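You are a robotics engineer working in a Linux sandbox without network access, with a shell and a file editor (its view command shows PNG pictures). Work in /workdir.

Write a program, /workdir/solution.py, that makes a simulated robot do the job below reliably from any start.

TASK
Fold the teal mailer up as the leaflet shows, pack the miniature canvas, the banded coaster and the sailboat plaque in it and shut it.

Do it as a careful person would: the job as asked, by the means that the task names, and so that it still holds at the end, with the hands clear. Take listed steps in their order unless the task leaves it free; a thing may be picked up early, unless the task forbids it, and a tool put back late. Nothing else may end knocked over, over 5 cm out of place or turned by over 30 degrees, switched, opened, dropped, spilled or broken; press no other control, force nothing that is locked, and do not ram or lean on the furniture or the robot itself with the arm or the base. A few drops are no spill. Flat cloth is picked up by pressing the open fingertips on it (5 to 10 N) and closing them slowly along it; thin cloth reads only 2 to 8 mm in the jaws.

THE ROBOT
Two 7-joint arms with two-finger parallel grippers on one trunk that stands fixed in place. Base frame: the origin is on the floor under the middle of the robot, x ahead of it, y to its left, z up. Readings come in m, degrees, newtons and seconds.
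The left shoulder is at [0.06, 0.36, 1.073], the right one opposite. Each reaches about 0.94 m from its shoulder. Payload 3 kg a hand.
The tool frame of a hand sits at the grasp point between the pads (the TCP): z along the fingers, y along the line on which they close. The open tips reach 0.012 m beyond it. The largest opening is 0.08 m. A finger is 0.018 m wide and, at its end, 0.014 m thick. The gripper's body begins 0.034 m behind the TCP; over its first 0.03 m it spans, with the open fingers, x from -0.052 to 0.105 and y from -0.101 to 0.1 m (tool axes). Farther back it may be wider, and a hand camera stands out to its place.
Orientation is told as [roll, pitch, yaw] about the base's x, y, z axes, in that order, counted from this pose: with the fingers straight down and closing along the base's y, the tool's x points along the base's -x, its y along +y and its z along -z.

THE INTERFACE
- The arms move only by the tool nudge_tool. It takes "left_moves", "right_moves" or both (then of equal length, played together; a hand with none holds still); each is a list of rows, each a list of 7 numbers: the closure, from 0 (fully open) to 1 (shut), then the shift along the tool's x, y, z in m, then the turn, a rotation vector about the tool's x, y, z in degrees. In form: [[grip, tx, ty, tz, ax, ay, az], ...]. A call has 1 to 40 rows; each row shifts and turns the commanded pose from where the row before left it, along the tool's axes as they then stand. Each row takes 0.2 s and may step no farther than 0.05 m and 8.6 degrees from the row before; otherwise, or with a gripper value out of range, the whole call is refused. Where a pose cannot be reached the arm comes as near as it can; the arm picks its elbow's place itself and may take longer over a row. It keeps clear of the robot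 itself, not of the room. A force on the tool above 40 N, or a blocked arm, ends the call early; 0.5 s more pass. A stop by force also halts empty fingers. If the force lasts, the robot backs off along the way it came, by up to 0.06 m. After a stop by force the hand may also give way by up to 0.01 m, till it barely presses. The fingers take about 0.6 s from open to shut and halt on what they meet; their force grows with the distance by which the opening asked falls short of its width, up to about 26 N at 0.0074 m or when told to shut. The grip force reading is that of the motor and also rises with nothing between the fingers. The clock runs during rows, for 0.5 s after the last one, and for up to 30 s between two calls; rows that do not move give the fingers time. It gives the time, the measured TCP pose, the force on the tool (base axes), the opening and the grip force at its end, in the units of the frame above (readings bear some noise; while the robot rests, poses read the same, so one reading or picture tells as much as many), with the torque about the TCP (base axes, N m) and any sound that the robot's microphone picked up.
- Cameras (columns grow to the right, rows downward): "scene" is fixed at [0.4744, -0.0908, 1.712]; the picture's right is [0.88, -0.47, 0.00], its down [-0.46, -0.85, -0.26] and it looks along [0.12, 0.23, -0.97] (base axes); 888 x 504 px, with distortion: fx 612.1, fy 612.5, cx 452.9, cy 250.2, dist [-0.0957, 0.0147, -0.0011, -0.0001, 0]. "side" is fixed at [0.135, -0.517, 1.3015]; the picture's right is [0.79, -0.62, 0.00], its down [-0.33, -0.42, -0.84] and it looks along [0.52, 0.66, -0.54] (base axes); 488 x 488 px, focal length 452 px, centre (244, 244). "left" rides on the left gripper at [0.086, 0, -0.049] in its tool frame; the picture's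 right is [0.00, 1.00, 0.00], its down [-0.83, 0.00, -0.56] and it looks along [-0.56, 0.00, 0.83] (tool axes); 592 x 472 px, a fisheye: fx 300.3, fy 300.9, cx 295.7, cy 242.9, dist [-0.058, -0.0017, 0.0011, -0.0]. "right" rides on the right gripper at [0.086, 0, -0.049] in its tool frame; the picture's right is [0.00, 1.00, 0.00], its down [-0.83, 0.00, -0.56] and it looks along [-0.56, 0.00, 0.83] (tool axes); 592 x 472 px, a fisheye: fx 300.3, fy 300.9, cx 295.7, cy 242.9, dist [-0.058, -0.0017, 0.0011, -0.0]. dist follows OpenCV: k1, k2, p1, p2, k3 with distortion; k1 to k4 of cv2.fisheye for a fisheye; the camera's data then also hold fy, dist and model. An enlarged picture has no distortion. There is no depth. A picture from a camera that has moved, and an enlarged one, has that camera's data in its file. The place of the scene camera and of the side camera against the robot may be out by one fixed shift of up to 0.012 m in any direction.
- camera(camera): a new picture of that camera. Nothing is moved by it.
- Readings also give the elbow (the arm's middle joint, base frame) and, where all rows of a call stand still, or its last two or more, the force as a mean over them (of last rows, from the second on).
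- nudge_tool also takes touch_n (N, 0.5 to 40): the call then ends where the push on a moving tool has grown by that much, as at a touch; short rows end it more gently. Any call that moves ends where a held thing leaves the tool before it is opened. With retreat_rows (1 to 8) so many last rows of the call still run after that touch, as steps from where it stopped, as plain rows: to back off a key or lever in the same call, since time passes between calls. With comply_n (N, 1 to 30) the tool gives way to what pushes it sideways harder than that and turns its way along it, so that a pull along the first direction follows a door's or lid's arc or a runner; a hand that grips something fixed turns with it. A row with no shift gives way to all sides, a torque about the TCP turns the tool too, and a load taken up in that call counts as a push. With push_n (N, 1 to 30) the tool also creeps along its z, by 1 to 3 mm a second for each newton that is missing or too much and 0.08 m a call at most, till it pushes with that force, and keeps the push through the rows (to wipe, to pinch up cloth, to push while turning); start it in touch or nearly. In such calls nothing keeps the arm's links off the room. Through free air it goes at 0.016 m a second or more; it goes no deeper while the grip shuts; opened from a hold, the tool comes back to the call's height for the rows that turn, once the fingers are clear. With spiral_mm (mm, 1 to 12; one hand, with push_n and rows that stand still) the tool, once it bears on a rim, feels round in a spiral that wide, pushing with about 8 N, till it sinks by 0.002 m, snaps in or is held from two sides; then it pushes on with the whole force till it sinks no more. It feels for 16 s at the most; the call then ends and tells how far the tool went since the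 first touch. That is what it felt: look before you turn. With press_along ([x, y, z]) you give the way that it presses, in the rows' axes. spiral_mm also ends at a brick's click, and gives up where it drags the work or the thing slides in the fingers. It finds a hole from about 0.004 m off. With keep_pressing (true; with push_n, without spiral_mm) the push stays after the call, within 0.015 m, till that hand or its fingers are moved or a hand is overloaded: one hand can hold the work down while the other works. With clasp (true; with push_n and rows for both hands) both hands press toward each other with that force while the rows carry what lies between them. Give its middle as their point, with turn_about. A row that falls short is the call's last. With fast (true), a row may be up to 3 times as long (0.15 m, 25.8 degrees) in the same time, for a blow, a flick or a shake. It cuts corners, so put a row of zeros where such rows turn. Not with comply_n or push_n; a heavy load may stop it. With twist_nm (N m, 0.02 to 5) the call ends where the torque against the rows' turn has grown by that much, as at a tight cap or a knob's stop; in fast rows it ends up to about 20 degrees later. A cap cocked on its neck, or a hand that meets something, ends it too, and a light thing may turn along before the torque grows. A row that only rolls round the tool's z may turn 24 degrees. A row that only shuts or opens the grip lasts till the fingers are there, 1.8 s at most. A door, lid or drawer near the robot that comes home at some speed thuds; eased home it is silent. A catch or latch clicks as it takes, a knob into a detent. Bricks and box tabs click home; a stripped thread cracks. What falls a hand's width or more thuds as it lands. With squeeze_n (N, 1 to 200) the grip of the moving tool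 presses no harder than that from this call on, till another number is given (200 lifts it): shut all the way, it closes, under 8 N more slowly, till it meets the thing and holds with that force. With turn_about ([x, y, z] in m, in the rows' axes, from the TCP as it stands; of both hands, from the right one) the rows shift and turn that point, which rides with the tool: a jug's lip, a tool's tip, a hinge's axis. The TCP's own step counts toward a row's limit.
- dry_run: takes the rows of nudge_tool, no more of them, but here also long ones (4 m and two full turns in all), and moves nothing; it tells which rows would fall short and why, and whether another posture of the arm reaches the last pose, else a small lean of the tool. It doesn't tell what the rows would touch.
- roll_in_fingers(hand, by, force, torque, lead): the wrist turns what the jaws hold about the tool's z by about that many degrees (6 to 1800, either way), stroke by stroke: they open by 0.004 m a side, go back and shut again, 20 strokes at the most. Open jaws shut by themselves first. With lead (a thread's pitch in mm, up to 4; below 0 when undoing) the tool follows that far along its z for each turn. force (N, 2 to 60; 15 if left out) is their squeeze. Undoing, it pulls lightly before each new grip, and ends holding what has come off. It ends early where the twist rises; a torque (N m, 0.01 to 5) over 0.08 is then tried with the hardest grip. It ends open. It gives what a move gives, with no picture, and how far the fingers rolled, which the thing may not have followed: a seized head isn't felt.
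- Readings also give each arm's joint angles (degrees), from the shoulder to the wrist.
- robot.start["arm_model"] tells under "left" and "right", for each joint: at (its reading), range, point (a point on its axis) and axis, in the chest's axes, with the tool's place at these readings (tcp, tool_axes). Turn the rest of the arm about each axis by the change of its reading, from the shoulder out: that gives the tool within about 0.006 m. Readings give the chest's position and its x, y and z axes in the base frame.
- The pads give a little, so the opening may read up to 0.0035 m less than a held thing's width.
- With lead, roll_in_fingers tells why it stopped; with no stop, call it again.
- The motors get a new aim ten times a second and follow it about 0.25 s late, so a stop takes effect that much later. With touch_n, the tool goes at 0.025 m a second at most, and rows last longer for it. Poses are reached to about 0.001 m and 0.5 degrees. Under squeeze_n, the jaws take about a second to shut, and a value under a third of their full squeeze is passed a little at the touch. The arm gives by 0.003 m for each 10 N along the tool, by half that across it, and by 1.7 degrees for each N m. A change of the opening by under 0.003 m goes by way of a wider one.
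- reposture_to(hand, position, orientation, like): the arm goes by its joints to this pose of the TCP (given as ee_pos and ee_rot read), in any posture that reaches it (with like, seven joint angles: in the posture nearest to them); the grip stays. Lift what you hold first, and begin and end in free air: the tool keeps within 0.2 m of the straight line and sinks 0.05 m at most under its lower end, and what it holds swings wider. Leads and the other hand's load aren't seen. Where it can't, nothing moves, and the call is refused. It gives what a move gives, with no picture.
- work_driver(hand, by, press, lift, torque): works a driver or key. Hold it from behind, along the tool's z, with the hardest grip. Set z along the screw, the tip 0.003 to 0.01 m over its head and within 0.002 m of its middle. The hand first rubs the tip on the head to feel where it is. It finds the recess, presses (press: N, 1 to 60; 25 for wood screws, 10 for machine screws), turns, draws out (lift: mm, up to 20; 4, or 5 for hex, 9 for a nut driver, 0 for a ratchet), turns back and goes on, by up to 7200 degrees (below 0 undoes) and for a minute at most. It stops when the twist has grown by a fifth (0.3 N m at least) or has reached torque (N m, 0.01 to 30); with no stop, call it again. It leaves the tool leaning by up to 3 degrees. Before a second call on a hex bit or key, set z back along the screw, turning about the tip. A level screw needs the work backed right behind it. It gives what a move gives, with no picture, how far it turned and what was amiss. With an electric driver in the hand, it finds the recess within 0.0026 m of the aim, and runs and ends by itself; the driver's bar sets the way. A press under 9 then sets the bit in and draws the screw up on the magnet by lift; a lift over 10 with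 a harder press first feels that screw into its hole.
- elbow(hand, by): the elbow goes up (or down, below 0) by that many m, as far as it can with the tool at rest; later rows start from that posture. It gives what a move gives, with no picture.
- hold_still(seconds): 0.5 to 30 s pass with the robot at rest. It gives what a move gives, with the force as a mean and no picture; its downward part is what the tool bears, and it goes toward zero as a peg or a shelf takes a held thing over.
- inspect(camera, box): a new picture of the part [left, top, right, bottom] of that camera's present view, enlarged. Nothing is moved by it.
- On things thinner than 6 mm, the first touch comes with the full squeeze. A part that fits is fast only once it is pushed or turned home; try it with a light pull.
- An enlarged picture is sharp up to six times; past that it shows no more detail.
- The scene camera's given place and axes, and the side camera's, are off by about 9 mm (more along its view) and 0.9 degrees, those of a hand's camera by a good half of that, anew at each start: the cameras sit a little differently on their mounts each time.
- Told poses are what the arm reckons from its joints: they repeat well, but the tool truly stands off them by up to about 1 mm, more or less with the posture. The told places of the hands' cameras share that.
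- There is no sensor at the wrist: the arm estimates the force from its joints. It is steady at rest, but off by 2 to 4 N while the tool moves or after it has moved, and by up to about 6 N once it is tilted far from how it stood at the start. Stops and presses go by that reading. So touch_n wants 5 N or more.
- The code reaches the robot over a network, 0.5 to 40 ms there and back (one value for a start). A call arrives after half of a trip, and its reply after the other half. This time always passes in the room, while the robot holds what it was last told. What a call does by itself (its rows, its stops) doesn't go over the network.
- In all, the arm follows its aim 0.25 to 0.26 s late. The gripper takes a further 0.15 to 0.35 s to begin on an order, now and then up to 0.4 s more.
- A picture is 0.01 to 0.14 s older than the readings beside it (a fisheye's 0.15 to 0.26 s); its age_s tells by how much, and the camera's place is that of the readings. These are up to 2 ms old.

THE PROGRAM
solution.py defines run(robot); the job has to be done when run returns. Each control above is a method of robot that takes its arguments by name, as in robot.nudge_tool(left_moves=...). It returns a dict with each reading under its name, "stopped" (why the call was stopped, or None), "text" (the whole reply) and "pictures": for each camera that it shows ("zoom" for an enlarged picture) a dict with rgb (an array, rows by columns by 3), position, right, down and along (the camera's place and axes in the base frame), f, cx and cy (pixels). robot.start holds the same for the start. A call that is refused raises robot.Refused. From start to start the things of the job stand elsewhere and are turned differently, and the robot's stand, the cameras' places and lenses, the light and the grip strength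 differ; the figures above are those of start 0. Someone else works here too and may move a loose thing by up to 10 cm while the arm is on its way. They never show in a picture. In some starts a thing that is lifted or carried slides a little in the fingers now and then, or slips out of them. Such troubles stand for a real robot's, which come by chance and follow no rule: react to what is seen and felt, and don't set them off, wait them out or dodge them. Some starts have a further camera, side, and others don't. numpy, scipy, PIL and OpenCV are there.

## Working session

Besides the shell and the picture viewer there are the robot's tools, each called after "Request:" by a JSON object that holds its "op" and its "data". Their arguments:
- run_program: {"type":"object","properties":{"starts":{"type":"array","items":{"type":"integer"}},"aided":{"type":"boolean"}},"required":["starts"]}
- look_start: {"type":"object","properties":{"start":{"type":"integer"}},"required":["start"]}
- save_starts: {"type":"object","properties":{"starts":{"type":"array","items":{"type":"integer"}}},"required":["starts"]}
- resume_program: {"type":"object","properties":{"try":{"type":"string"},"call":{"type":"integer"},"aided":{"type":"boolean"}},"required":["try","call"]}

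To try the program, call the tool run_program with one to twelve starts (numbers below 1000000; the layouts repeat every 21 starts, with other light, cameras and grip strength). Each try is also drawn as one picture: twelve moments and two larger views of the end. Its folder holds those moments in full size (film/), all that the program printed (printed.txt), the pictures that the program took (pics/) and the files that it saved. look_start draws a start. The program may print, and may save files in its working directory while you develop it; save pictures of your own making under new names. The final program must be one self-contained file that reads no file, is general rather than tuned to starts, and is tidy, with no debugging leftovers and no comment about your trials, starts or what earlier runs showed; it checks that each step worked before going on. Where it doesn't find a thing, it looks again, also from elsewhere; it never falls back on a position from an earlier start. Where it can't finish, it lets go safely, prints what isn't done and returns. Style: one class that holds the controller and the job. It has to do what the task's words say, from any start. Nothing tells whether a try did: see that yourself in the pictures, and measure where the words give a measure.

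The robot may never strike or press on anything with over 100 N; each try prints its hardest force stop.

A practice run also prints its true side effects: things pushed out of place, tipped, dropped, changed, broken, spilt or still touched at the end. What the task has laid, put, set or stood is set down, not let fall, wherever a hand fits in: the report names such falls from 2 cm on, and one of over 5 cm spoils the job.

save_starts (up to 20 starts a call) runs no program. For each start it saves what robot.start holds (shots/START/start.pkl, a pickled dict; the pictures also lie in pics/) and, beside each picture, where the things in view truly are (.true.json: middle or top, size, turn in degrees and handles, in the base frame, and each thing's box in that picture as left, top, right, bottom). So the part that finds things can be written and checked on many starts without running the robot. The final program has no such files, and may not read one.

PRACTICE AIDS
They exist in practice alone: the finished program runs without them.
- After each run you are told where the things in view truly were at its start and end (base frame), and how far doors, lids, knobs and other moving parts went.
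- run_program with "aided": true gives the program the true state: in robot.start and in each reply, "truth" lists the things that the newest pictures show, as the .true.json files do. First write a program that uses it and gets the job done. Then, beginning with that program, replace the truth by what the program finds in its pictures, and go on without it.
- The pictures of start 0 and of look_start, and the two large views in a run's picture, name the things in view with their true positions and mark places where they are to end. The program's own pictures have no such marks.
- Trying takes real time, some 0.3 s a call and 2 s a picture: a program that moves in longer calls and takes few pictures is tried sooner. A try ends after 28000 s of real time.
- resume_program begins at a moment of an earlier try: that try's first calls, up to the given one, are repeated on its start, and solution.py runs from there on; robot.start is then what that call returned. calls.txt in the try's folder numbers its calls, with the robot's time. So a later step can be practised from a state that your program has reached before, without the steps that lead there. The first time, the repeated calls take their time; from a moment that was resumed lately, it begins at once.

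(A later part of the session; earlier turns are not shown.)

Request:
{"op": "run_program", "data": {"starts": [50,33,35,39], "aided": true}}

```text
start 50: the program ran to its end; ended at 403 s after 246 calls; force stops 2, the hardest at 49 N; side effects: mailer front is still touched; mailer right side is still touched; mailer right inner is still touched; picture: runs/114_start50/film.png
truly, at the start (base frame, m): teal mailer middle [0.504, 0.18, 0.741], turned -89.0 degrees; miniature canvas middle [0.714, -0.089, 0.748], turned -118.0 degrees; teal mailer inside top [0.508, 0.181, 0.743], turned -89.0 degrees; banded coaster middle [0.514, -0.156, 0.748], turned 57.0 degrees; sailboat plaque middle [0.439, -0.141, 0.749], turned -77.0 degrees; teal mailer left back ear middle [0.586, 0.297, 0.741], turned to 0.0 degrees (shut 90.0, open 0.0); teal mailer left outer wall middle [0.502, 0.303, 0.741], turned to -0.0 degrees (shut 90.0, open 0.0); teal mailer back wall middle [0.589, 0.182, 0.741], turned to -0.0 degrees (shut 90.0, open 0.0); teal mailer left wall top middle [0.501, 0.335, 0.741], turned to 0.0 degrees (shut 90.0, open 0.0); teal mailer left lid wing middle [0.672, 0.286, 0.741], turned to 0.0 degrees (shut 90.0, open 0.0); teal mailer left inner wall middle [0.501, 0.367, 0.741], turned to 0.0 degrees (shut 90.0, open 0.0); teal mailer lid middle [0.673, 0.183, 0.741], turned to -0.0 degrees (shut 90.0, open 0.0); teal mailer left front ear middle [0.418, 0.294, 0.741], turned to -0.0 degrees (shut 90.0, open 0.0); teal mailer front wall middle [0.418, 0.179, 0.741], turned to 0.0 degrees (shut 90.0, open 0.0); teal mailer right inner wall middle [0.507, -0.006, 0.741], turned to 0.0 degrees (shut 90.0, open 0.0); top knob middle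 [0.47, 0.464, 0.76], turned -90.0 degrees
truly, at the end (base frame, m): teal mailer middle [0.554, 0.13, 0.741], turned -87.0 degrees; miniature canvas middle [0.714, -0.089, 0.748], turned -118.0 degrees; teal mailer inside top [0.558, 0.13, 0.743], turned -87.0 degrees; banded coaster middle [0.514, -0.156, 0.748], turned 57.0 degrees; sailboat plaque middle [0.439, -0.141, 0.749], turned -77.0 degrees; teal mailer right inner wall middle [0.557, 0.07, 0.809], turned to 16.5 degrees (shut 90.0, open 0.0); teal mailer right wall top middle [0.558, 0.04, 0.801], turned to 61.3 degrees (shut 90.0, open 0.0); teal mailer left front ear middle [0.517, 0.225, 0.769], turned to 75.7 degrees (shut 90.0, open 0.0); teal mailer right outer wall middle [0.558, 0.037, 0.771], turned to 89.5 degrees (shut 90.0, open 0.0); teal mailer right back ear middle [0.601, 0.046, 0.776], turned to 99.0 degrees (shut 90.0, open 0.0); teal mailer front wall middle [0.498, 0.127, 0.77], turned to 90.4 degrees (shut 90.0, open 0.0); teal mailer right front ear middle [0.527, 0.039, 0.769], turned to 89.5 degrees (shut 90.0, open 0.0); teal mailer left outer wall middle [0.548, 0.252, 0.742], turned to 0.1 degrees (shut 90.0, open 0.0); teal mailer right lid wing middle [0.652, 0.031, 0.849], turned to 0.2 degrees (shut 90.0, open 0.0); teal mailer left back ear middle [0.595, 0.235, 0.775], turned to 59.8 degrees (shut 90.0, open 0.0); teal mailer back wall middle [0.621, 0.133, 0.769], turned to 69.2 degrees (shut 90.0, open 0.0)
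truly, parts that move: teal mailer left back ear turns from 90 (shut) to 0 (open) degrees: 0 at the start, -0.2 to 132.7 on the way, 59.8 at the end; teal mailer left outer wall turns from 90 (shut) to 0 (open) degrees: -0 at the start, -0.8 to 14.3 on the way, 0.1 at the end; teal mailer back wall turns from 90 (shut) to 0 (open) degrees: -0 at the start, -0 to 86.7 on the way, 69.2 at the end; teal mailer left wall top turns from 90 (shut) to 0 (open) degrees: 0 at the start, -0.6 to 0.9 on the way, 0.7 at the end; teal mailer left lid wing turns from 90 (shut) to 0 (open) degrees: 0 at the start, -0.2 to 0.1 on the way, -0.2 at the end; teal mailer left inner wall turns from 90 (shut) to 0 (open) degrees: 0 at the start, 0 to 0.8 on the way, 0.4 at the end; teal mailer lid turns from 90 (shut) to 0 (open) degrees: -0 at the start, -0 to 3.6 on the way, 3.6 at the end; teal mailer left front ear turns from 90 (shut) to 0 (open) degrees: -0 at the start, -19.3 to 134.2 on the way, 75.7 at the end
Trying again: an inner wall did not go down.
Trying again: stopped in row 5 (right hand): the force on the tool passed its limit at 46 N (the readings are from after the stop); the commanded pose is now the measured one.
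FAILED fold_sidem1 403 Blocked('stopped in row 4 (right hand): the force on the tool passed its limit at 49 N (the readings are from after the stop); the commanded pose is now the measured one')

start 33: the program ran to its end; ended at 435 s after 260 calls; force stops 2, the hardest at 44 N; side effects: mailer front is still touched; mailer right side is still touched; mailer right inner is still touched; picture: runs/114_start33/film.png
truly, at the start (base frame, m): teal mailer middle [0.454, 0.157, 0.741], turned -129.0 degrees; miniature canvas middle [0.619, -0.118, 0.748], turned -8.0 degrees; teal mailer inside top [0.457, 0.155, 0.743], turned -129.0 degrees; banded coaster middle [0.41, -0.089, 0.748], turned 73.0 degrees; sailboat plaque middle [0.701, -0.102, 0.749], turned 106.0 degrees; teal mailer left outer wall middle [0.531, 0.252, 0.741], turned to -0.0 degrees (shut 90.0, open 0.0); teal mailer left back ear middle [0.591, 0.193, 0.741], turned to 0.0 degrees (shut 90.0, open 0.0); teal mailer left wall top middle [0.551, 0.278, 0.741], turned to 0.0 degrees (shut 90.0, open 0.0); teal mailer back wall middle [0.52, 0.103, 0.741], turned to -0.0 degrees (shut 90.0, open 0.0); teal mailer left inner wall middle [0.571, 0.302, 0.741], turned to 0.0 degrees (shut 90.0, open 0.0); teal mailer left front ear middle [0.461, 0.3, 0.741], turned to -0.0 degrees (shut 90.0, open 0.0); teal mailer left lid wing middle [0.651, 0.13, 0.741], turned to 0.0 degrees (shut 90.0, open 0.0); teal mailer front wall middle [0.388, 0.211, 0.741], turned to 0.0 degrees (shut 90.0, open 0.0); teal mailer lid middle [0.585, 0.051, 0.741], turned to -0.0 degrees (shut 90.0, open 0.0); teal mailer right back ear middle [0.447, 0.015, 0.741], turned to 0.0 degrees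 (shut 90.0, open 0.0); teal mailer right outer wall middle [0.376, 0.062, 0.741], turned to -0.0 degrees (shut 90.0, open 0.0)
truly, at the end (base frame, m): teal mailer middle [0.551, 0.163, 0.741], turned -89.0 degrees; miniature canvas middle [0.619, -0.118, 0.748], turned -8.0 degrees; teal mailer inside top [0.555, 0.163, 0.743], turned -89.0 degrees; banded coaster middle [0.41, -0.089, 0.748], turned 73.0 degrees; sailboat plaque middle [0.701, -0.102, 0.749], turned 106.0 degrees; teal mailer right inner wall middle [0.552, 0.103, 0.81], turned to 18.8 degrees (shut 90.0, open 0.0); teal mailer right wall top middle [0.553, 0.073, 0.801], turned to 57.6 degrees (shut 90.0, open 0.0); teal mailer left front ear middle [0.517, 0.259, 0.769], turned to 75.1 degrees (shut 90.0, open 0.0); teal mailer right outer wall middle [0.553, 0.07, 0.771], turned to 90.1 degrees (shut 90.0, open 0.0); teal mailer right back ear middle [0.597, 0.078, 0.776], turned to 99.6 degrees (shut 90.0, open 0.0); teal mailer right front ear middle [0.522, 0.073, 0.769], turned to 89.6 degrees (shut 90.0, open 0.0); teal mailer front wall middle [0.495, 0.162, 0.77], turned to 90.2 degrees (shut 90.0, open 0.0); teal mailer left outer wall middle [0.549, 0.286, 0.742], turned to 0.3 degrees (shut 90.0, open 0.0); teal mailer right lid wing middle [0.649, 0.062, 0.848], turned to 0.2 degrees (shut 90.0, open 0.0); teal mailer left back ear middle [0.595, 0.265, 0.776], turned to 64.6 degrees (shut 90.0, open 0.0); teal mailer back wall middle [0.619, 0.164, 0.769], turned to 68.3 degrees (shut 90.0, open 0.0)
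truly, parts that move: teal mailer left outer wall turns from 90 (shut) to 0 (open) degrees: -0 at the start, -0.9 to 13.8 on the way, 0.3 at the end; teal mailer left back ear turns from 90 (shut) to 0 (open) degrees: 0 at the start, -0.2 to 133.7 on the way, 64.6 at the end; teal mailer left wall top turns from 90 (shut) to 0 (open) degrees: 0 at the start, -0.7 to 1.7 on the way, 0.9 at the end; teal mailer back wall turns from 90 (shut) to 0 (open) degrees: -0 at the start, -0 to 87.5 on the way, 68.3 at the end; teal mailer left inner wall turns from 90 (shut) to 0 (open) degrees: 0 at the start, 0 to 0.7 on the way, 0.5 at the end; teal mailer left front ear turns from 90 (shut) to 0 (open) degrees: -0 at the start, -16.1 to 133.3 on the way, 75.1 at the end; teal mailer left lid wing turns from 90 (shut) to 0 (open) degrees: 0 at the start, -0.1 to 0.1 on the way, -0 at the end; teal mailer front wall turns from 90 (shut) to 0 (open) degrees: 0 at the start, -36.5 to 144 on the way, 90.2 at the end
Trying again: an inner wall did not go down.
Trying again: stopped in row 4 (right hand): the force on the tool passed its limit at 44 N (the readings are from after the stop); the commanded pose is now the measured one.
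FAILED fold_sidem1 435 Blocked('stopped in row 4 (right hand): the force on the tool passed its limit at 43 N (the readings are from after the stop); the commanded pose is now the measured one')

start 35: the program ran to its end; ended at 705 s after 461 calls; force stops 0; side effects: none; picture: runs/114_start35/film.png
truly, at the start (base frame, m): teal mailer middle [0.491, 0.142, 0.741], turned 160.0 degrees; miniature canvas middle [0.716, -0.147, 0.748], turned 81.0 degrees; teal mailer inside top [0.49, 0.138, 0.743], turned 160.0 degrees; banded coaster middle [0.659, -0.045, 0.748], turned 147.0 degrees; sailboat plaque middle [0.357, -0.169, 0.749], turned -159.0 degrees; teal mailer left front ear middle [0.628, 0.182, 0.741], turned to -0.0 degrees (shut 90.0, open 0.0); teal mailer front wall middle [0.52, 0.222, 0.741], turned to 0.0 degrees (shut 90.0, open 0.0); teal mailer left outer wall middle [0.607, 0.1, 0.741], turned to -0.0 degrees (shut 90.0, open 0.0); teal mailer left wall top middle [0.637, 0.089, 0.741], turned to 0.0 degrees (shut 90.0, open 0.0); teal mailer left inner wall middle [0.667, 0.079, 0.741], turned to 0.0 degrees (shut 90.0, open 0.0); teal mailer left lid wing middle [0.531, -0.054, 0.741], turned to 0.0 degrees (shut 90.0, open 0.0); teal mailer left back ear middle [0.571, 0.024, 0.741], turned to 0.0 degrees (shut 90.0, open 0.0); teal mailer back wall middle [0.462, 0.061, 0.741], turned to -0.0 degrees (shut 90.0, open 0.0); mailer leaflet middle [0.855, 0.148, 0.873], turned -88.0 degrees; teal mailer right front ear middle [0.411, 0.259, 0.741], turned to -0.0 degrees (shut 90.0, open 0.0); second light switch rocker middle [0.986, -0.213, 1.193], turned to 7.0 degrees (shut -7.0, open 7.0)
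truly, at the end (base frame, m): teal mailer middle [0.5, 0.072, 0.741], turned -91.0 degrees; miniature canvas middle [0.499, 0.11, 0.751], turned 0.0 degrees; teal mailer inside top [0.504, 0.072, 0.743], turned -91.0 degrees; banded coaster middle [0.519, 0.028, 0.751], turned 150.0 degrees; sailboat plaque middle [0.47, 0.041, 0.752], turned -92.0 degrees; holed disc middle [0.535, 0.459, 0.75], turned -90.0 degrees; brush carousel leaflet middle [0.798, 0.612, 0.873], turned -90.0 degrees; cast iron foot middle [0.515, 0.612, 0.819], turned -90.0 degrees; spacer tube middle [0.37, 0.538, 0.787], turned -90.0 degrees; top knob middle [0.37, 0.464, 0.76], turned -90.0 degrees; ball ring middle [0.37, 0.612, 0.76], turned -90.0 degrees; teal mailer left wall top middle [0.502, 0.162, 0.8], turned to 88.9 degrees (shut 90.0, open 0.0); peg board middle [0.37, 0.612, 0.753], turned -90.0 degrees; teal mailer left back ear middle [0.534, 0.161, 0.769], turned to 89.5 degrees (shut 90.0, open 0.0); teal mailer left outer wall middle [0.502, 0.165, 0.771], turned to 89.5 degrees (shut 90.0, open 0.0); teal mailer left inner wall middle [0.502, 0.158, 0.771], turned to 90.4 degrees (shut 90.0, open 0.0)
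truly, parts that move: teal mailer left front ear turns from 90 (shut) to 0 (open) degrees: -0 at the start, -9.9 to 133.9 on the way, 89.5 at the end; teal mailer front wall turns from 90 (shut) to 0 (open) degrees: 0 at the start, -36.4 to 141.2 on the way, 88.5 at the end; teal mailer left outer wall turns from 90 (shut) to 0 (open) degrees: -0 at the start, -1.4 to 90.4 on the way, 89.5 at the end; teal mailer left wall top turns from 90 (shut) to 0 (open) degrees: 0 at the start, -0.8 to 90.8 on the way, 88.9 at the end; teal mailer left inner wall turns from 90 (shut) to 0 (open) degrees: 0 at the start, -8 to 110.4 on the way, 90.4 at the end; teal mailer left lid wing turns from 90 (shut) to 0 (open) degrees: 0 at the start, -0.3 to 172 on the way, 92.4 at the end; teal mailer left back ear turns from 90 (shut) to 0 (open) degrees: 0 at the start, -0.2 to 132.2 on the way, 89.5 at the end; teal mailer back wall turns from 90 (shut) to 0 (open) degrees: -0 at the start, -0 to 91.5 on the way, 90.2 at the end
OK 705

start 39: the program ran to its end; ended at 715 s after 480 calls; force stops 1, the hardest at 40 N; side effects: none; picture: runs/114_start39/film.png
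truly, at the start (base frame, m): teal mailer middle [0.602, 0.091, 0.741], turned -128.0 degrees; miniature canvas middle [0.639, -0.168, 0.748], turned -139.0 degrees; teal mailer inside top [0.605, 0.088, 0.743], turned -128.0 degrees; banded coaster middle [0.552, -0.208, 0.748], turned -58.0 degrees; sailboat plaque middle [0.426, 0.029, 0.749], turned -66.0 degrees; teal mailer right inner wall middle [0.487, -0.056, 0.741], turned to 0.0 degrees (shut 90.0, open 0.0); teal mailer front wall middle [0.535, 0.143, 0.741], turned to 0.0 degrees (shut 90.0, open 0.0); teal mailer left front ear middle [0.607, 0.233, 0.741], turned to -0.0 degrees (shut 90.0, open 0.0); teal mailer right wall top middle [0.507, -0.031, 0.741], turned to 0.0 degrees (shut 90.0, open 0.0); teal mailer right back ear middle [0.598, -0.052, 0.741], turned to 0.0 degrees (shut 90.0, open 0.0); teal mailer right outer wall middle [0.527, -0.006, 0.741], turned to -0.0 degrees (shut 90.0, open 0.0); teal mailer right lid wing middle [0.672, -0.096, 0.741], turned to 0.0 degrees (shut 90.0, open 0.0); teal mailer right front ear middle [0.465, 0.052, 0.741], turned to -0.0 degrees (shut 90.0, open 0.0); teal mailer left outer wall middle [0.678, 0.187, 0.741], turned to -0.0 degrees (shut 90.0, open 0.0); teal mailer left wall top middle [0.698, 0.212, 0.741], turned to 0.0 degrees (shut 90.0, open 0.0); teal mailer left inner wall middle [0.718, 0.237, 0.741], turned to 0.0 degrees (shut 90.0, open 0.0)
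truly, at the end (base frame, m): teal mailer middle [0.535, 0.04, 0.741], turned -89.0 degrees; miniature canvas middle [0.539, 0.081, 0.751], turned -180.0 degrees; teal mailer inside top [0.539, 0.04, 0.743], turned -89.0 degrees; banded coaster middle [0.559, 0.001, 0.751], turned -62.0 degrees; sailboat plaque middle [0.506, 0.012, 0.752], turned -90.0 degrees; second light switch rocker middle [0.793, -0.53, 1.193], turned to 7.0 degrees (shut -7.0, open 7.0); light switch rocker middle [0.812, -0.511, 1.193], turned to 7.0 degrees (shut -7.0, open 7.0); top knob middle [0.837, 0.384, 0.76], turned -135.0 degrees; spacer tube middle [0.89, 0.437, 0.787], turned -135.0 degrees; teal mailer left wall top middle [0.534, 0.13, 0.8], turned to 89.6 degrees (shut 90.0, open 0.0); teal mailer left back ear middle [0.565, 0.13, 0.769], turned to 89.5 degrees (shut 90.0, open 0.0); teal mailer left outer wall middle [0.534, 0.133, 0.771], turned to 89.5 degrees (shut 90.0, open 0.0); ball ring middle [0.942, 0.489, 0.76], turned -135.0 degrees; teal mailer left inner wall middle [0.534, 0.126, 0.771], turned to 89.7 degrees (shut 90.0, open 0.0); teal mailer left lid wing middle [0.536, 0.12, 0.776], turned to 94.4 degrees (shut 90.0, open 0.0); teal mailer left front ear middle [0.501, 0.129, 0.77], turned to 89.5 degrees (shut 90.0, open 0.0)
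truly, parts that move: teal mailer right inner wall turns from 90 (shut) to 0 (open) degrees: 0 at the start, 0 to 122.8 on the way, 99.8 at the end; teal mailer front wall turns from 90 (shut) to 0 (open) degrees: 0 at the start, -36.9 to 144.2 on the way, 88.9 at the end; teal mailer left front ear turns from 90 (shut) to 0 (open) degrees: -0 at the start, -16.4 to 132.6 on the way, 89.5 at the end; teal mailer right wall top turns from 90 (shut) to 0 (open) degrees: 0 at the start, -0.6 to 81.3 on the way, 79.4 at the end; teal mailer right back ear turns from 90 (shut) to 0 (open) degrees: 0 at the start, -0.3 to 132.8 on the way, 89.5 at the end; teal mailer right outer wall turns from 90 (shut) to 0 (open) degrees: -0 at the start, -0.6 to 90.5 on the way, 89.6 at the end; teal mailer right lid wing turns from 90 (shut) to 0 (open) degrees: 0 at the start, -4.5 to 172 on the way, 103.2 at the end; teal mailer right front ear turns from 90 (shut) to 0 (open) degrees: -0 at the start, -16.4 to 135.2 on the way, 89.5 at the end
Trying again: stopped in row 3 (right hand): the force on the tool passed its limit at 40 N (the readings are from after the stop); the commanded pose is now the measured one.
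OK 715
```

```bash
cd /workdir; cat > dw.sh <<'E'
#!/bin/bash
# dw.sh RUN PATTERN N : N log lines from the first match on
grep "^\[" runs/$1/log.txt | grep -m1 -A$3 -E "$2" | sed 's/ q\[[^]]*\]//g; s/<[a-z_<>]*//; s/stopped in row/row/; s/F changed by.*/touch/; s/^\[[0-9]* //' | cut -c1-${4:-120}
E
chmod +x dw.sh; for s in 50 33 35; do echo == $s; ./dw.sh 114_start$s "roll_over<" 22 | grep -v look | tail -n +3; done
```

```text
== 50
#187]   roll_over |R [ 0 -74 46] F[-1 -2 5] op40.0
#188]   let_go_wall |L [-62 127 115] F[-2 -2 0] op39.6
#192] FIT fold_side True Ro=85(-5) Rt=59(+22) Ri=74(-7) x=560 y=112 yaw=0 F=87 B=64 eRB=90(-4)
#193]   hold_back_wall |L [ 42 101 69] F[ 0 -1 2] op0.0
#194]   hold_back_wall |L [ 42 101 65] F[0 1 2] op0.0 row 4 (left hand): touch
#195]   hold_back_wall |L [ 18 102 61] F[ 1 -1 6] op0.0
#196]   double_wall |R [ 0 -80 46] F[-4 2 3] op30.4
#197]   stay |R [ 0 -81 46] F[-4 0 5] op28.0
#198]   double_wall |R [ 0 -81 46] F[-4 -4 6] op27.6
#199]   stay |R [ 0 -82 46] F[-3 -3 6] op27.6
#200]   double_wall |R [ 0 -81 46] F[-3 -4 8] op27.6
#201]   stay |R [ 0 -81 46] F[-3 -4 8] op27.6
#202]   double_wall |R [ 0 -81 46] F[-4 -5 11] op27.6
#203]   stay |R [ 0 -81 46] F[-3 -4 12] op27.6
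#204]   double_wall |R [ 0 -81 46] F[-1 -5 14] op27.6
#205]   stay |R [ 0 -81 46] F[-1 -5 14] op27.6
#206]   double_wall |R [ 0 -81 46] F[-1 -3 17] op27.6
#207]   stay |R [ 0 -81 46] F[ 0 -3 17] op27.6
#208]   double_wall |R [ 0 -81 46] F[-1 -4 19] op27.6
#208] EXC Traceback (most recent call last):
== 33
#200]   roll_over |R [ 1 -74 47] F[ 2 -5 7] op40.1
#201]   let_go_wall |L [-62 126 114] F[ 0 0 -1] op39.7
#205] FIT fold_side True Ro=85(-5) Rt=61(+24) Ri=74(-7) x=552 y=150 yaw=-1 F=86 B=65 lid=1 eRB=90(-4)
#206]   hold_back_wall |L [ 42 101 69] F[-1 1 2] op0.0
#207]   hold_back_wall |L [ 41 102 65] F[-1 1 2] op0.0 row 4 (left hand): touch
#208]   hold_back_wall |L [ 17 102 57] F[0 2 8] op0.0
#209]   double_wall |R [ 0 -80 45] F[1 1 7] op31.0
#210]   stay |R [ 0 -81 46] F[ 1 -1 8] op28.8
#211]   double_wall |R [ 0 -81 47] F[ 0 -3 12] op29.0
#212]   stay |R [ 0 -81 47] F[ 0 -1 11] op28.4
#213]   double_wall |R [ 0 -80 47] F[ 1 -2 15] op28.4
#214]   stay |R [ 0 -80 47] F[ 0 -2 16] op28.4
#215]   double_wall |R [ 0 -80 47] F[-1 -3 21] op28.3
#216]   stay |R [ 1 -80 47] F[ 0 -2 21] op28.3
#217]   double_wall |R [ 1 -80 47] F[-2 -3 25] op28.3
#218]   stay |R [ 1 -80 46] F[-1 -2 25] op28.1
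#219]   double_wall |R [ 1 -80 46] F[-1 -2 30] op28.1
#220]   stay |R [ 1 -80 46] F[ 0 -2 30] op28.1
#221]   double_wall |R [ 1 -80 46] F[ 0 -1 33] op28.1
#221] EXC Traceback (most recent call last):
== 35
#215]   roll_over |R [ 0 -74 47] F[ 1 -3 6] op40.3
#216]   let_go_wall |L [-62 125 114] F[ 0 0 -1] op39.9
#220] FIT fold_side True Ro=83(-8) Rt=70(+32) Ri=76(-4) x=551 y=83 yaw=2 F=86 B=63 eRB=90(-4) eLB=72(-3)
#221]   hold_back_wall |L [ 42 102 69] F[ 1 2 -1] op0.0
#222]   hold_back_wall |L [ 43 102 65] F[1 1 0] op0.0 row 5 (left hand): touch
#223]   hold_back_wall |L [ 17 102 50] F[0 2 1] op0.0
#224]   double_wall |R [ 0 -80 46] F[-1 5 1] op28.9
#225]   stay |R [ 0 -80 46] F[-1 1 1] op23.6
#226]   double_wall |R [ 0 -81 46] F[4 7 5] op23.6
#227]   stay |R [ 0 -82 46] F[0 3 6] op21.3
#228]   double_wall |R [ 0 -82 46] F[ 2 10 9] op21.3
#229]   stay |R [ 0 -83 46] F[-1 8 9] op20.1
#230]   double_wall |R [ 1 -83 46] F[ 2 10 12] op19.8
#231]   stay |R [ 1 -84 45] F[ 2 8 10] op17.5
#232]   double_wall |R [ 0 -85 44] F[ 4 8 11] op16.0
#233]   stay |R [ 0 -87 43] F[ 3 8 10] op12.2
#234]   double_wall |R [ -1 -89 41] F[2 6 6] op9.5
#235]   stay |R [ -1 -89 42] F[0 4 1] op20.1
#236]   double_wall |R [ 0 -93 22] F[-1 3 3] op20.1
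#237]   stay |R [ 0 -95 21] F[ 1 -2 2] op8.7
```

```bash
cd /workdir; cat src/i_sides.py
```

```text
    # ------------------------------------------------------------------ side walls

    def rolled(self, pose, k, angle):
        """The pose carried along as side k of the mailer is tipped up."""
        return self.turned(pose, (0, -93 * k, 0), (angle * k, 0, 0))

    def flap_grip(self, k, outer, inner, gap=0, out=0):
        """Hand k's fingers about the end of the inner wall; outer and inner are the two walls' slopes."""
        y, z = vec(93.3, 1.5) + 58 * unit(outer) + 6.8 * unit((outer + inner) / 2) + (48 + out) * unit(inner)
        return self.pose((0, y * k, z), 0, (0, (90 - inner) * k), gap, (0, 0, 0))

    def raise_side(self, k):
        """The other hand tips the mailer, so that hand k can pinch side k's flap and carry it upright.

        Returns whether the flap was held all the way.
        """
        start = max(self.state.get(('outer', k), 0), 0)
        tip = np.clip(24 - start, 0, 16)
        hold = self.wall_grip(-k)
        y, z = vec(-93, 0) + 186.3 * unit(0.7 * tip) + 122 * unit(start + 0.7 * tip)

        def hook(out, up=0):
            return self.pose((0, (y + out) * k, max(z - 30, 30) + up), 0, (0, 40 * k), 70, (0, 35 * k, TIP))

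        self.move({k: hook(25, 60), -k: self.rolled(hold, k, tip)}, 120)
        self.move({k: [hook(25), hook(-12)]}, 80)
        at = self.rolled(self.flap_grip(k, start, start + max(tip, self.state['rim', k] + 3), 70), k, tip)
        if not self.pinch(k, [at]):
            self.move({k: [at] * 4 + [hook(25, 60)], -k: hold}, 80)
            return False
        steps = [step for step in ((15, 38, 9), (30, 55, 0), (50, 72, 0), (70, 85, 0), (88, 92, 0)) if step[0] > start + 8]
        self.move({k: [self.rolled(self.flap_grip(k, outer, inner), k, tip) for outer, inner, tip in steps],
                   -k: [self.rolled(hold, k, tip) for _, _, tip in steps]}, 60)
        self.wait(3)
        held = self.holds_card(k)
        self.move({k: [self.flap_grip(k, 70, 75), self.flap_grip(k, 55, 58)]}, 60)
        self.move({k: self.flap_grip(k, 55, 58, 40)})
        self.move({k: self.flap_grip(k, 50, 55, 50, 45)}, 60)
        return held

    def roll_over(self, k):
        """One finger pushes the inner wall over the ears, the other one then holds the outer wall up."""
        def leading(y, z):
            return self.pose((0, y * k, z), 0, (-6, 30 * k), 40, (0, -34 * k, TIP))

        y, z = vec(93, 0) + 124 * unit(self.state['outer', k] - 16)
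        self.move({k: [leading(y + 25, z + 50), leading(y + 5, z)]})
        self.move({k: [leading(y - 25, z), leading(165, 68), leading(130, 84), leading(95, 92), leading(68, 86),
                       leading(46, 76)]}, 60)
        self.move({k: self.outer_pad(k, 42, 9, 40)}, 30)

    def outer_pad(self, k, height, lean, gap):
        return self.pose((0, 95 * k, height), 0, (-5, lean * k), gap, (0, k * gap / 2, TIP))

    def hold_back_wall(self, k):
        """A fingertip on the top edge of side k's back ear draws the back wall upright and holds it."""
        def ear_top(angle, up=0):
            corner, _, _, _ = self.ear_axes('back', k, 0)
            cos, sin = unit(self.state['back ear', k])
            x, z = 47.3 * unit(angle) + 41 * sin * unit(angle + 90)
            return self.pose(corner + (x, 41 * cos * k, z + up), 0, (-27, 22 * k))

        start = self.state['back']
        self.move({k: [ear_top(start, 50), ear_top(start, 8)]}, 100)
        if not self.move({k: ear_top(start, -8)}, 8, touch_n=5):
            raise RuntimeError('the finger missed the ear')
        touch = self.where(k) - ear_top(start)
        angles = [start] * 3 + list(np.linspace(start, 90, 6)[1:]) + [90] * 4
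        self.move({k: [touch + ear_top(angle) for angle in angles]}, 25,
                  push_n=8, press_along=self.downward(k), keep_pressing=True)

    def double_wall(self, k):
        """The inner finger draws the inner wall against the ears while the outer one keeps the outer wall upright."""
        def astride(height):
            return self.pose((0, 90 * k, height), 0, (-3, 0), 20)

        self.move({k: self.outer_pad(k, 44, 4, 28)}, 25)
        for _ in range(6):
            self.stay(k, 1, self.reading(k, 'opening') * 1000 - 8)
            gap = self.reading(k, 'opening') * 1000
            self.move({k: self.opened(self.outer_pad(k, 44, 0, gap), self.gap[k])}, 25)
            if gap < 15:
                break
        else:
            raise RuntimeError('an inner wall did not go down')
        for _ in range(3):
            self.stay(k, 1, 20)
            self.move({k: astride(24)}, 12, touch_n=12)
            self.stay(k, 1.2, 0)
            if self.where(k)[2] < TABLE + TIP + 30:
                break

    def latch(self, k):
        """Squeezes the doubled wall and presses it down with the palm till its tabs click into the slots."""
        self.stay(k, 1.2, squeeze_n=7)
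        for force in (22, 26, 30):
            self.stay(k, 3, push_n=force)
            if 'click' in self.now['text']:
                break
        self.move({k: [self.opened(self.raised(self.where(k), 3), 30)] * 2}, squeeze_n=200)
        self.lift(k, 70)

    def fold_side(self, k):
        first = self.state.get(('outer', -k), 0) < 80
        self.state = {('outer', k): 0, ('rim', k): 4, ('inner', k): 3, **self.state}
        for tries in itertools.count():
            if self.state['outer', k] > 37:
                break
            if tries == 4:
                raise RuntimeError('a side wall did not stay up')
            self.take_wall(-k)
            held = self.raise_side(k)
            self.look([k], {('outer', k): (50, 25, 5), ('rim', k): (10, 45)}, 4)
            if not held or self.state['outer', k] <= 37:
                self.let_go_wall(-k)
                self.look([1, -1], {('outer', k): (self.state['outer', k],), 'front': (85,)})
        if not self.holds_card(-k):
            self.take_wall(-k)
        self.roll_over(k)
        self.state.update({('outer', k): 88, ('rim', k): 70, ('inner', k): 75, ('front ear', k): 90, ('back ear', k): 90})
        if first:
            self.let_go_wall(-k)
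            self.look([-k], {'back': (self.state['back'], 80), ('rim', k): (70,), ('inner', k): (75,)}, 4)
            self.hold_back_wall(-k)
        self.double_wall(k)
        if first:
            self.lift(-k, 60)
        else:
            self.let_go_wall(-k)
        self.latch(k)
        self.state.update({'front': 87, 'back': 83, ('outer', k): 90, ('rim', k): 83, ('inner', k): 97})
        self.look([1, -1], {('outer', k): (90, 60), ('rim', k): (83, 55), ('inner', k): (97, 60)})
        if self.state['outer', k] < 84:
            raise RuntimeError('a side wall did not latch')
```

```bash
cd /workdir; cat src/z_run.py; cat src/h_walls.py; cat dw.sh side.sh lg.sh stub.sh; cat build.py
```

```text
    # ------------------------------------------------------------------ the job

    def withdraw(self):
        """Sets down whatever is still held, lets go and takes both hands up."""
        for k in HAND:
            with contextlib.suppress(Blocked, self.robot.Refused):
                here = self.where(k)
                if self.gap[k] == 0 and self.reading(k, 'opening') > 0.04:
                    self.move({k: self.raised(here, TABLE + TIP - here[2])}, 15, touch_n=6)
                self.stay(k, 1, min(self.reading(k, 'opening') * 1000 + 20, 80), squeeze_n=200)
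            with contextlib.suppress(Blocked, self.robot.Refused):
                self.lift(k, max(TABLE + 180 - self.where(k)[2], 10))
        with contextlib.suppress(Blocked, self.robot.Refused):
            self.rest(1, -1)

    def attempt(self, step, creases):
        """Does a step. After a failure it lets go, measures the creases worked on and takes the step up again."""
        for tries_left in (2, 1, 0):
            try:
                return step()
            except (RuntimeError, self.robot.Refused) as error:
                if not tries_left:
                    raise
                print(f'Trying again: {error}.')
            self.withdraw()
            if creases:
                self.look([1, -1], {name: (self.state.get(name, 0), 5, 30, 55, 85) for name in creases}, 15, 220)

    def steps(self):
        """name: (what does it, the creases that it works on)."""
        def side(k):
            return lambda: self.fold_side(k), [(name, k) for name in ('outer', 'rim', 'inner')] + ['front', 'back']

        return {
            'slide the blank to the edge': (self.lay_out, []),
            'raise the front wall': (self.raise_front, ['front']),
            'raise the back wall': (self.raise_back, ['back', 'front', 'lid']),
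            'set the front crease': (self.crease_front, ['front']),
            'fold the ears': (self.fold_ears, [(ear, k) for ear in ('front ear', 'back ear') for k in HAND]),
            'fold the right side': side(-1),
            'fold the left side': side(1),
            'pack the things': (self.pack_all, ['lid']),
            'shut the lid': (self.shut, ['lid', 'tuck', ('wing', 1), ('wing', -1)]),
        }

    def do(self):
        steps = self.steps()
        for number, (step, creases) in enumerate(steps.values()):
            try:
                self.attempt(step, creases)
            except (RuntimeError, self.robot.Refused) as error:
                print(f"Stopped: {error}. Not done: {', '.join(list(steps)[number:])}.")
                break
        else:
            print('The mailer is folded, packed and shut.')
        self.withdraw()


def run(robot):
    MailerJob(robot).do()

    # ------------------------------------------------------------------ front wall, back wall and ears

    def wall_push(self, angle, y, lean, gap, radius):
        """The lead hand's near fingertip on the outside of the front wall, when that is folded by angle."""
        k = self.lead
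        x, z = vec(-56.5, 1.5) + radius * unit(180 - angle) + 1.5 * unit(270 - angle)
        return self.pose((x, y * k, z), -90 * k, (lean[0], lean[1] * k), gap, (0, -k * gap / 2, TIP))

    def wall_grip(self, k, lean=0, gap=0, radius=46, out=0):
        """Hand k's fingers about the front wall, which leans in by lean; clear of the ear once that is folded."""
        y = (58 if self.state.get(('front ear', k), 0) > 30 else 70) + out
        x, z = vec(-56.5, 1.5) + radius * unit(90 - lean)
        return self.pose((x, y * k, z), -90 * k, (lean, 15 * k), gap, (0, 0, 0))

    def take_wall(self, k):
        """Pinches the front wall and sets it upright."""
        lean = self.state['front'] - 90
        if not self.pinch(k, [self.wall_grip(k, lean, 50, 115), self.wall_grip(k, lean, 50)]):
            raise RuntimeError('the fingers did not get hold of the front wall')
        self.move({k: self.wall_grip(k)}, 60)
        self.state['front'] = 90

    def let_go_wall(self, k):
        self.move({k: [self.wall_grip(k, -3, 40)] * 2 + [self.wall_grip(k, -3, 40, 78, 6), self.wall_grip(k, -3, 40, 125, 72)]})

    def slide_by_wall(self, k, place):
        """Slides the mailer, held by its front wall, to a place."""
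        way = []
        for x, y, yaw in np.linspace(self.place(), place, 6)[1:]:
            self.state.update(x=x, y=y, yaw=yaw)
            way.append(self.wall_grip(k))
        self.move({k: way}, 70, 20)

    def hold_down(self, k, force):
        """Presses on side k's inner wall, which lies flat."""
        pose = self.pose((0, 178 * k, CARD), -90 * k, (0, 15 * k), 80, (9, 0, TIP))
        self.move({k: self.raised(pose, 60)})
        self.press(k, pose, force)

    def raise_front(self):
        """Hooks the overhanging front wall with a pad and overfolds it, while the other hand holds the blank."""
        def edge(angle, out=0, up=0):
            x, z = vec(-54.5 - out + 3.5 * max(0, 1 - angle / 70), up - 6.5) + 58 * unit(180 - angle) + 1.5 * unit(270 - angle)
            return self.pose((x, 45 * k, z), -90 * k, (-14, k * angle / 20), 80, (0, -40 * k, TIP))

        def push(angle):
            return self.wall_push(angle, 45, (-14, 5), 80, 48)

        k = self.lead
        hold = self.pose((94, -68 * k, CARD), 90 * k, (0, -22 * k), 80, (9, 0, TIP))
        self.move({-k: self.raised(hold, 110), k: self.viewpoint(k)})
        self.move({-k: self.raised(hold, 40)})
        self.press(-k, hold, 19)
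        self.look([k], {'front': (self.state.get('front', 0),)})
        for _ in range(3):
            start = self.state['front'] if self.state['front'] > 8 else 0
            self.move({k: [edge(start, 15, 80), edge(start, 15, 12)]})
            self.move({k: edge(start, 13)}, 30)
            self.move({k: edge(start)}, 20)
            way = [self.where(k) + edge(start + 10) - edge(start)] + [edge(a) for a in np.arange(start + 20, 101, 10)]
            self.move({k: way + [push(a) for a in (115, 130, 140, 146)]}, 60)
            self.wait(5)
            self.move({k: [push(a) for a in (120, 100, 80, 60)] + [self.raised(push(60), 50)]}, 120)
            self.look([k], {'front': (80, 50, 25, 0)})
            if self.state['front'] > 65:
                return
        raise RuntimeError('the front wall did not stay up')

    def swing_floor(self, k):
        """Pins the lid to the table and swings the floor over it, which creases the back wall."""
        def swung(angle, lean, radius):
            x, z = vec(113.1, 0) + radius * unit(180 - angle)
            return self.wall_grip(k, lean) + vec(*(spin(self.state['yaw']) @ (x, 0, z)), 0, 0, 0, 0)

        self.slide_by_wall(k, self.pinned)
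        pin = self.pose((196, -98 * k, CARD), 175 * k, (8, -12 * k), 0, (9, 14 * k, TIP))
        self.move({-k: [self.pose((170, -130 * k, 100), 135 * k, (5, -15 * k)), self.raised(pin, 50)]})
        self.press(-k, pin, 16)
        with contextlib.suppress(Blocked):
            self.move({k: [swung(a, max(0, 0.15 * (a - 70)), 114) for a in range(10, 141, 10)]}, 80)
        self.wait(5)
        self.move({k: [swung(a, 0.15 * (a - 70), 114) for a in range(130, 89, -10)]}, 100)
        self.move({-k: [self.raised(self.where(-k), 10), self.pose((215, -140 * k, 70), 175 * k, (8, -12 * k)),
                        self.pose((190, -290 * k, 200), 130 * k, (0, -10 * k))]})
        self.move({k: [swung(a, -a * (90 - a) / 90, 115) for a in range(80, -1, -10)]}, 80)

    def raise_back(self):
        k = self.lead
        self.take_wall(k)
        self.lift(-k, 90)
        if self.state.get('back', 0) < 40:
            self.swing_floor(k)
        self.rest(-k)
        self.slide_by_wall(k, self.bench)
        self.look([-k], {'front': (90,), 'back': (67, 45, 0), 'lid': (0, 20)})
        if self.state['back'] < 40:
            raise RuntimeError('the back wall did not stay up')

    def crease_front(self):
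        """Presses the front wall, which was bent back as a handle, down once more."""
        def push(angle, radius=48):
            return self.wall_push(angle, -22, (-22, 8), 50, radius)

        k = self.lead
        if not self.holds_card(k):
            self.take_wall(k)
        self.hold_down(-k, 21)
        self.move({k: [self.wall_grip(k, -22), self.wall_grip(k, -22, 50)]})
        self.move({k: [self.raised(push(25, 52), 8), push(40, 52)]})
        self.move({k: [push(a, 54 - 0.06 * a) for a in (60, 75, 90, 105, 120, 132, 142)]}, 100)
        inward = self.axes(self.where(k)).T @ spin(self.state['yaw']) @ (0.5, 0, -0.87)
        self.stay(k, 5, push_n=10, press_along=inward.tolist())
        self.move({k: [push(a) for a in (130, 110, 90, 70)] + [self.raised(push(70), 60)]}, 120)
        self.lift(-k, 80)
        self.look([k, -k], {'front': (83, 55)})
        if self.state['front'] < 68:
            raise RuntimeError('the front wall did not stay up')

    def ear_axes(self, wall, k, angle):
        """An ear's corner at the floor, and the ways up its crease, along it and out of its outer face."""
        end, (cos, sin) = 1 if wall == 'back' else -1, unit(self.state[wall])
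        inward, side = vec(-end * sin, 0, cos), vec(0, k, 0)
        along, out = np.array([unit(angle), unit(angle - 90)]) @ [side, inward]
        return vec(56.5 * end, 90 * k, 1.5), vec(end * cos, 0, sin), along, out

    def push_back_ear(self, k):
        """One finger pushes the ear round from behind, past the lid's wing."""
        def push(angle, yaw, x, y, away=0, lifted=0):
            corner, up, along, out = self.ear_axes('back', k, angle)
            bulk = abs(self.axes(vec(0, 0, 0, yaw * k, x, y * k)).T @ out) @ (9, 7, 4)
            return self.pose(corner + 37 * up + (42 - 0.06 * angle) * along + (1.5 + away + bulk) * out,
                             yaw * k, (x, y * k), 60, (0, 37 * k, TIP - 4 + lifted))

        way = ((0, -72, -7, 30), (25, -65, -7, 32), (50, -50, -10, 32), (75, -42, -8, 28), (100, -30, -10, 22),
               (118, -24, -12, 18), (134, -20, -14, 14))
        self.move({k: [push(*way[0], 10, lifted) for lifted in (70, 0)]})
        self.move({k: [push(*step) for step in way]}, 60)
        self.wait(3)
        self.move({k: [push(*step) for step in way[5:2:-1]] + [push(*way[3], 4, 60)]}, 100)

    def twist_front_ear(self, k):
        """The fingers pinch the ear and twist it round: a push would only tilt the wall."""
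        def grip(angle, gap=0, height=44):
            pose = self.pose(corner + height * up + 32 * along, -90 * k, (self.state['front'] - 90, 0), gap, (0, 0, 0))
            return self.turned(pose, corner, -k * angle * up)

        corner, up, along, _ = self.ear_axes('front', k, 0)
        start = self.state.get(('front ear', k), 0)
        if self.pinch(k, [grip(start, 40, 110), grip(start, 40)]):
            self.move({k: [grip(angle) for angle in np.linspace(start, 136, 9)]}, 60)
            self.wait(3)
            self.move({k: [grip(angle) for angle in (120, 100, 82)]}, 60)
            start = 82
        self.move({k: [grip(start, 30)] * 4 + [grip(start, 30, 110)]})

    def fold_ear(self, wall, k):
        ear = f'{wall} ear', k
        for tries in itertools.count():
            if self.state.get(ear, 0) > (66 if tries < 2 else 52):
                return
            if tries == 3:
                raise RuntimeError(f'a {wall} ear did not stay folded')
            (self.push_back_ear if wall == 'back' else self.twist_front_ear)(k)
            self.look([k], {ear: (80, 55, 30, 0)}, 3, x=-30 if wall == 'back' else 30)

    def fold_ears(self):
        for k in (self.lead, -self.lead):
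            self.hold_down(-k, 16)
            self.look([k], drift=3)
            self.fold_ear('back', k)
            self.fold_ear('front', k)
            self.lift(-k, 80)
            self.look([1, -1])
#!/bin/bash
# dw.sh RUN PATTERN N : N log lines from the first match on
grep "^\[" runs/$1/log.txt | grep -m1 -A$3 -E "$2" | sed 's/ q\[[^]]*\]//g; s/<[a-z_<>]*//; s/stopped in row/row/; s/F changed by.*/touch/; s/^\[[0-9]* //' | cut -c1-${4:-120}
#!/bin/bash
# side.sh RUN CHECKPOINT N : N log lines after a checkpoint
grep -A$3 "CHECKPOINT $2 " runs/$1/log.txt | tail -n +2 | grep "^\[" | sed 's/ q\[[^]]*\]//g; s/<[a-z_<>]*//; s/stopped in row/row/; s/F changed by.*/touch/' | cut -c1-${4:-130}
#!/bin/bash
# lg.sh RUN [n]: fits and stops, then the last n lines
f=/workdir/runs/$1/log.txt; grep -E "FIT|PLAN|limit|reach|blocked" $f | grep -v "^ " | sed 's/ q\[[^]]*\]//g' | tail -${3:-100} | cut -c1-230; echo ...; grep "^\[" $f | tail -${2:-0} | cut -c1-230
#!/bin/bash
# stub.sh "steps" [ck patterns]
cat > /workdir/solution.py <<F
import sys; sys.path.insert(0,'/workdir'); import dev
run=dev.runner($1,'$2')
F
import glob
def source(): return ''.join(open(f).read() for f in sorted(glob.glob('/workdir/src/*.py')))
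if __name__=='__main__': open('/workdir/solution.py','w').write(source())
```

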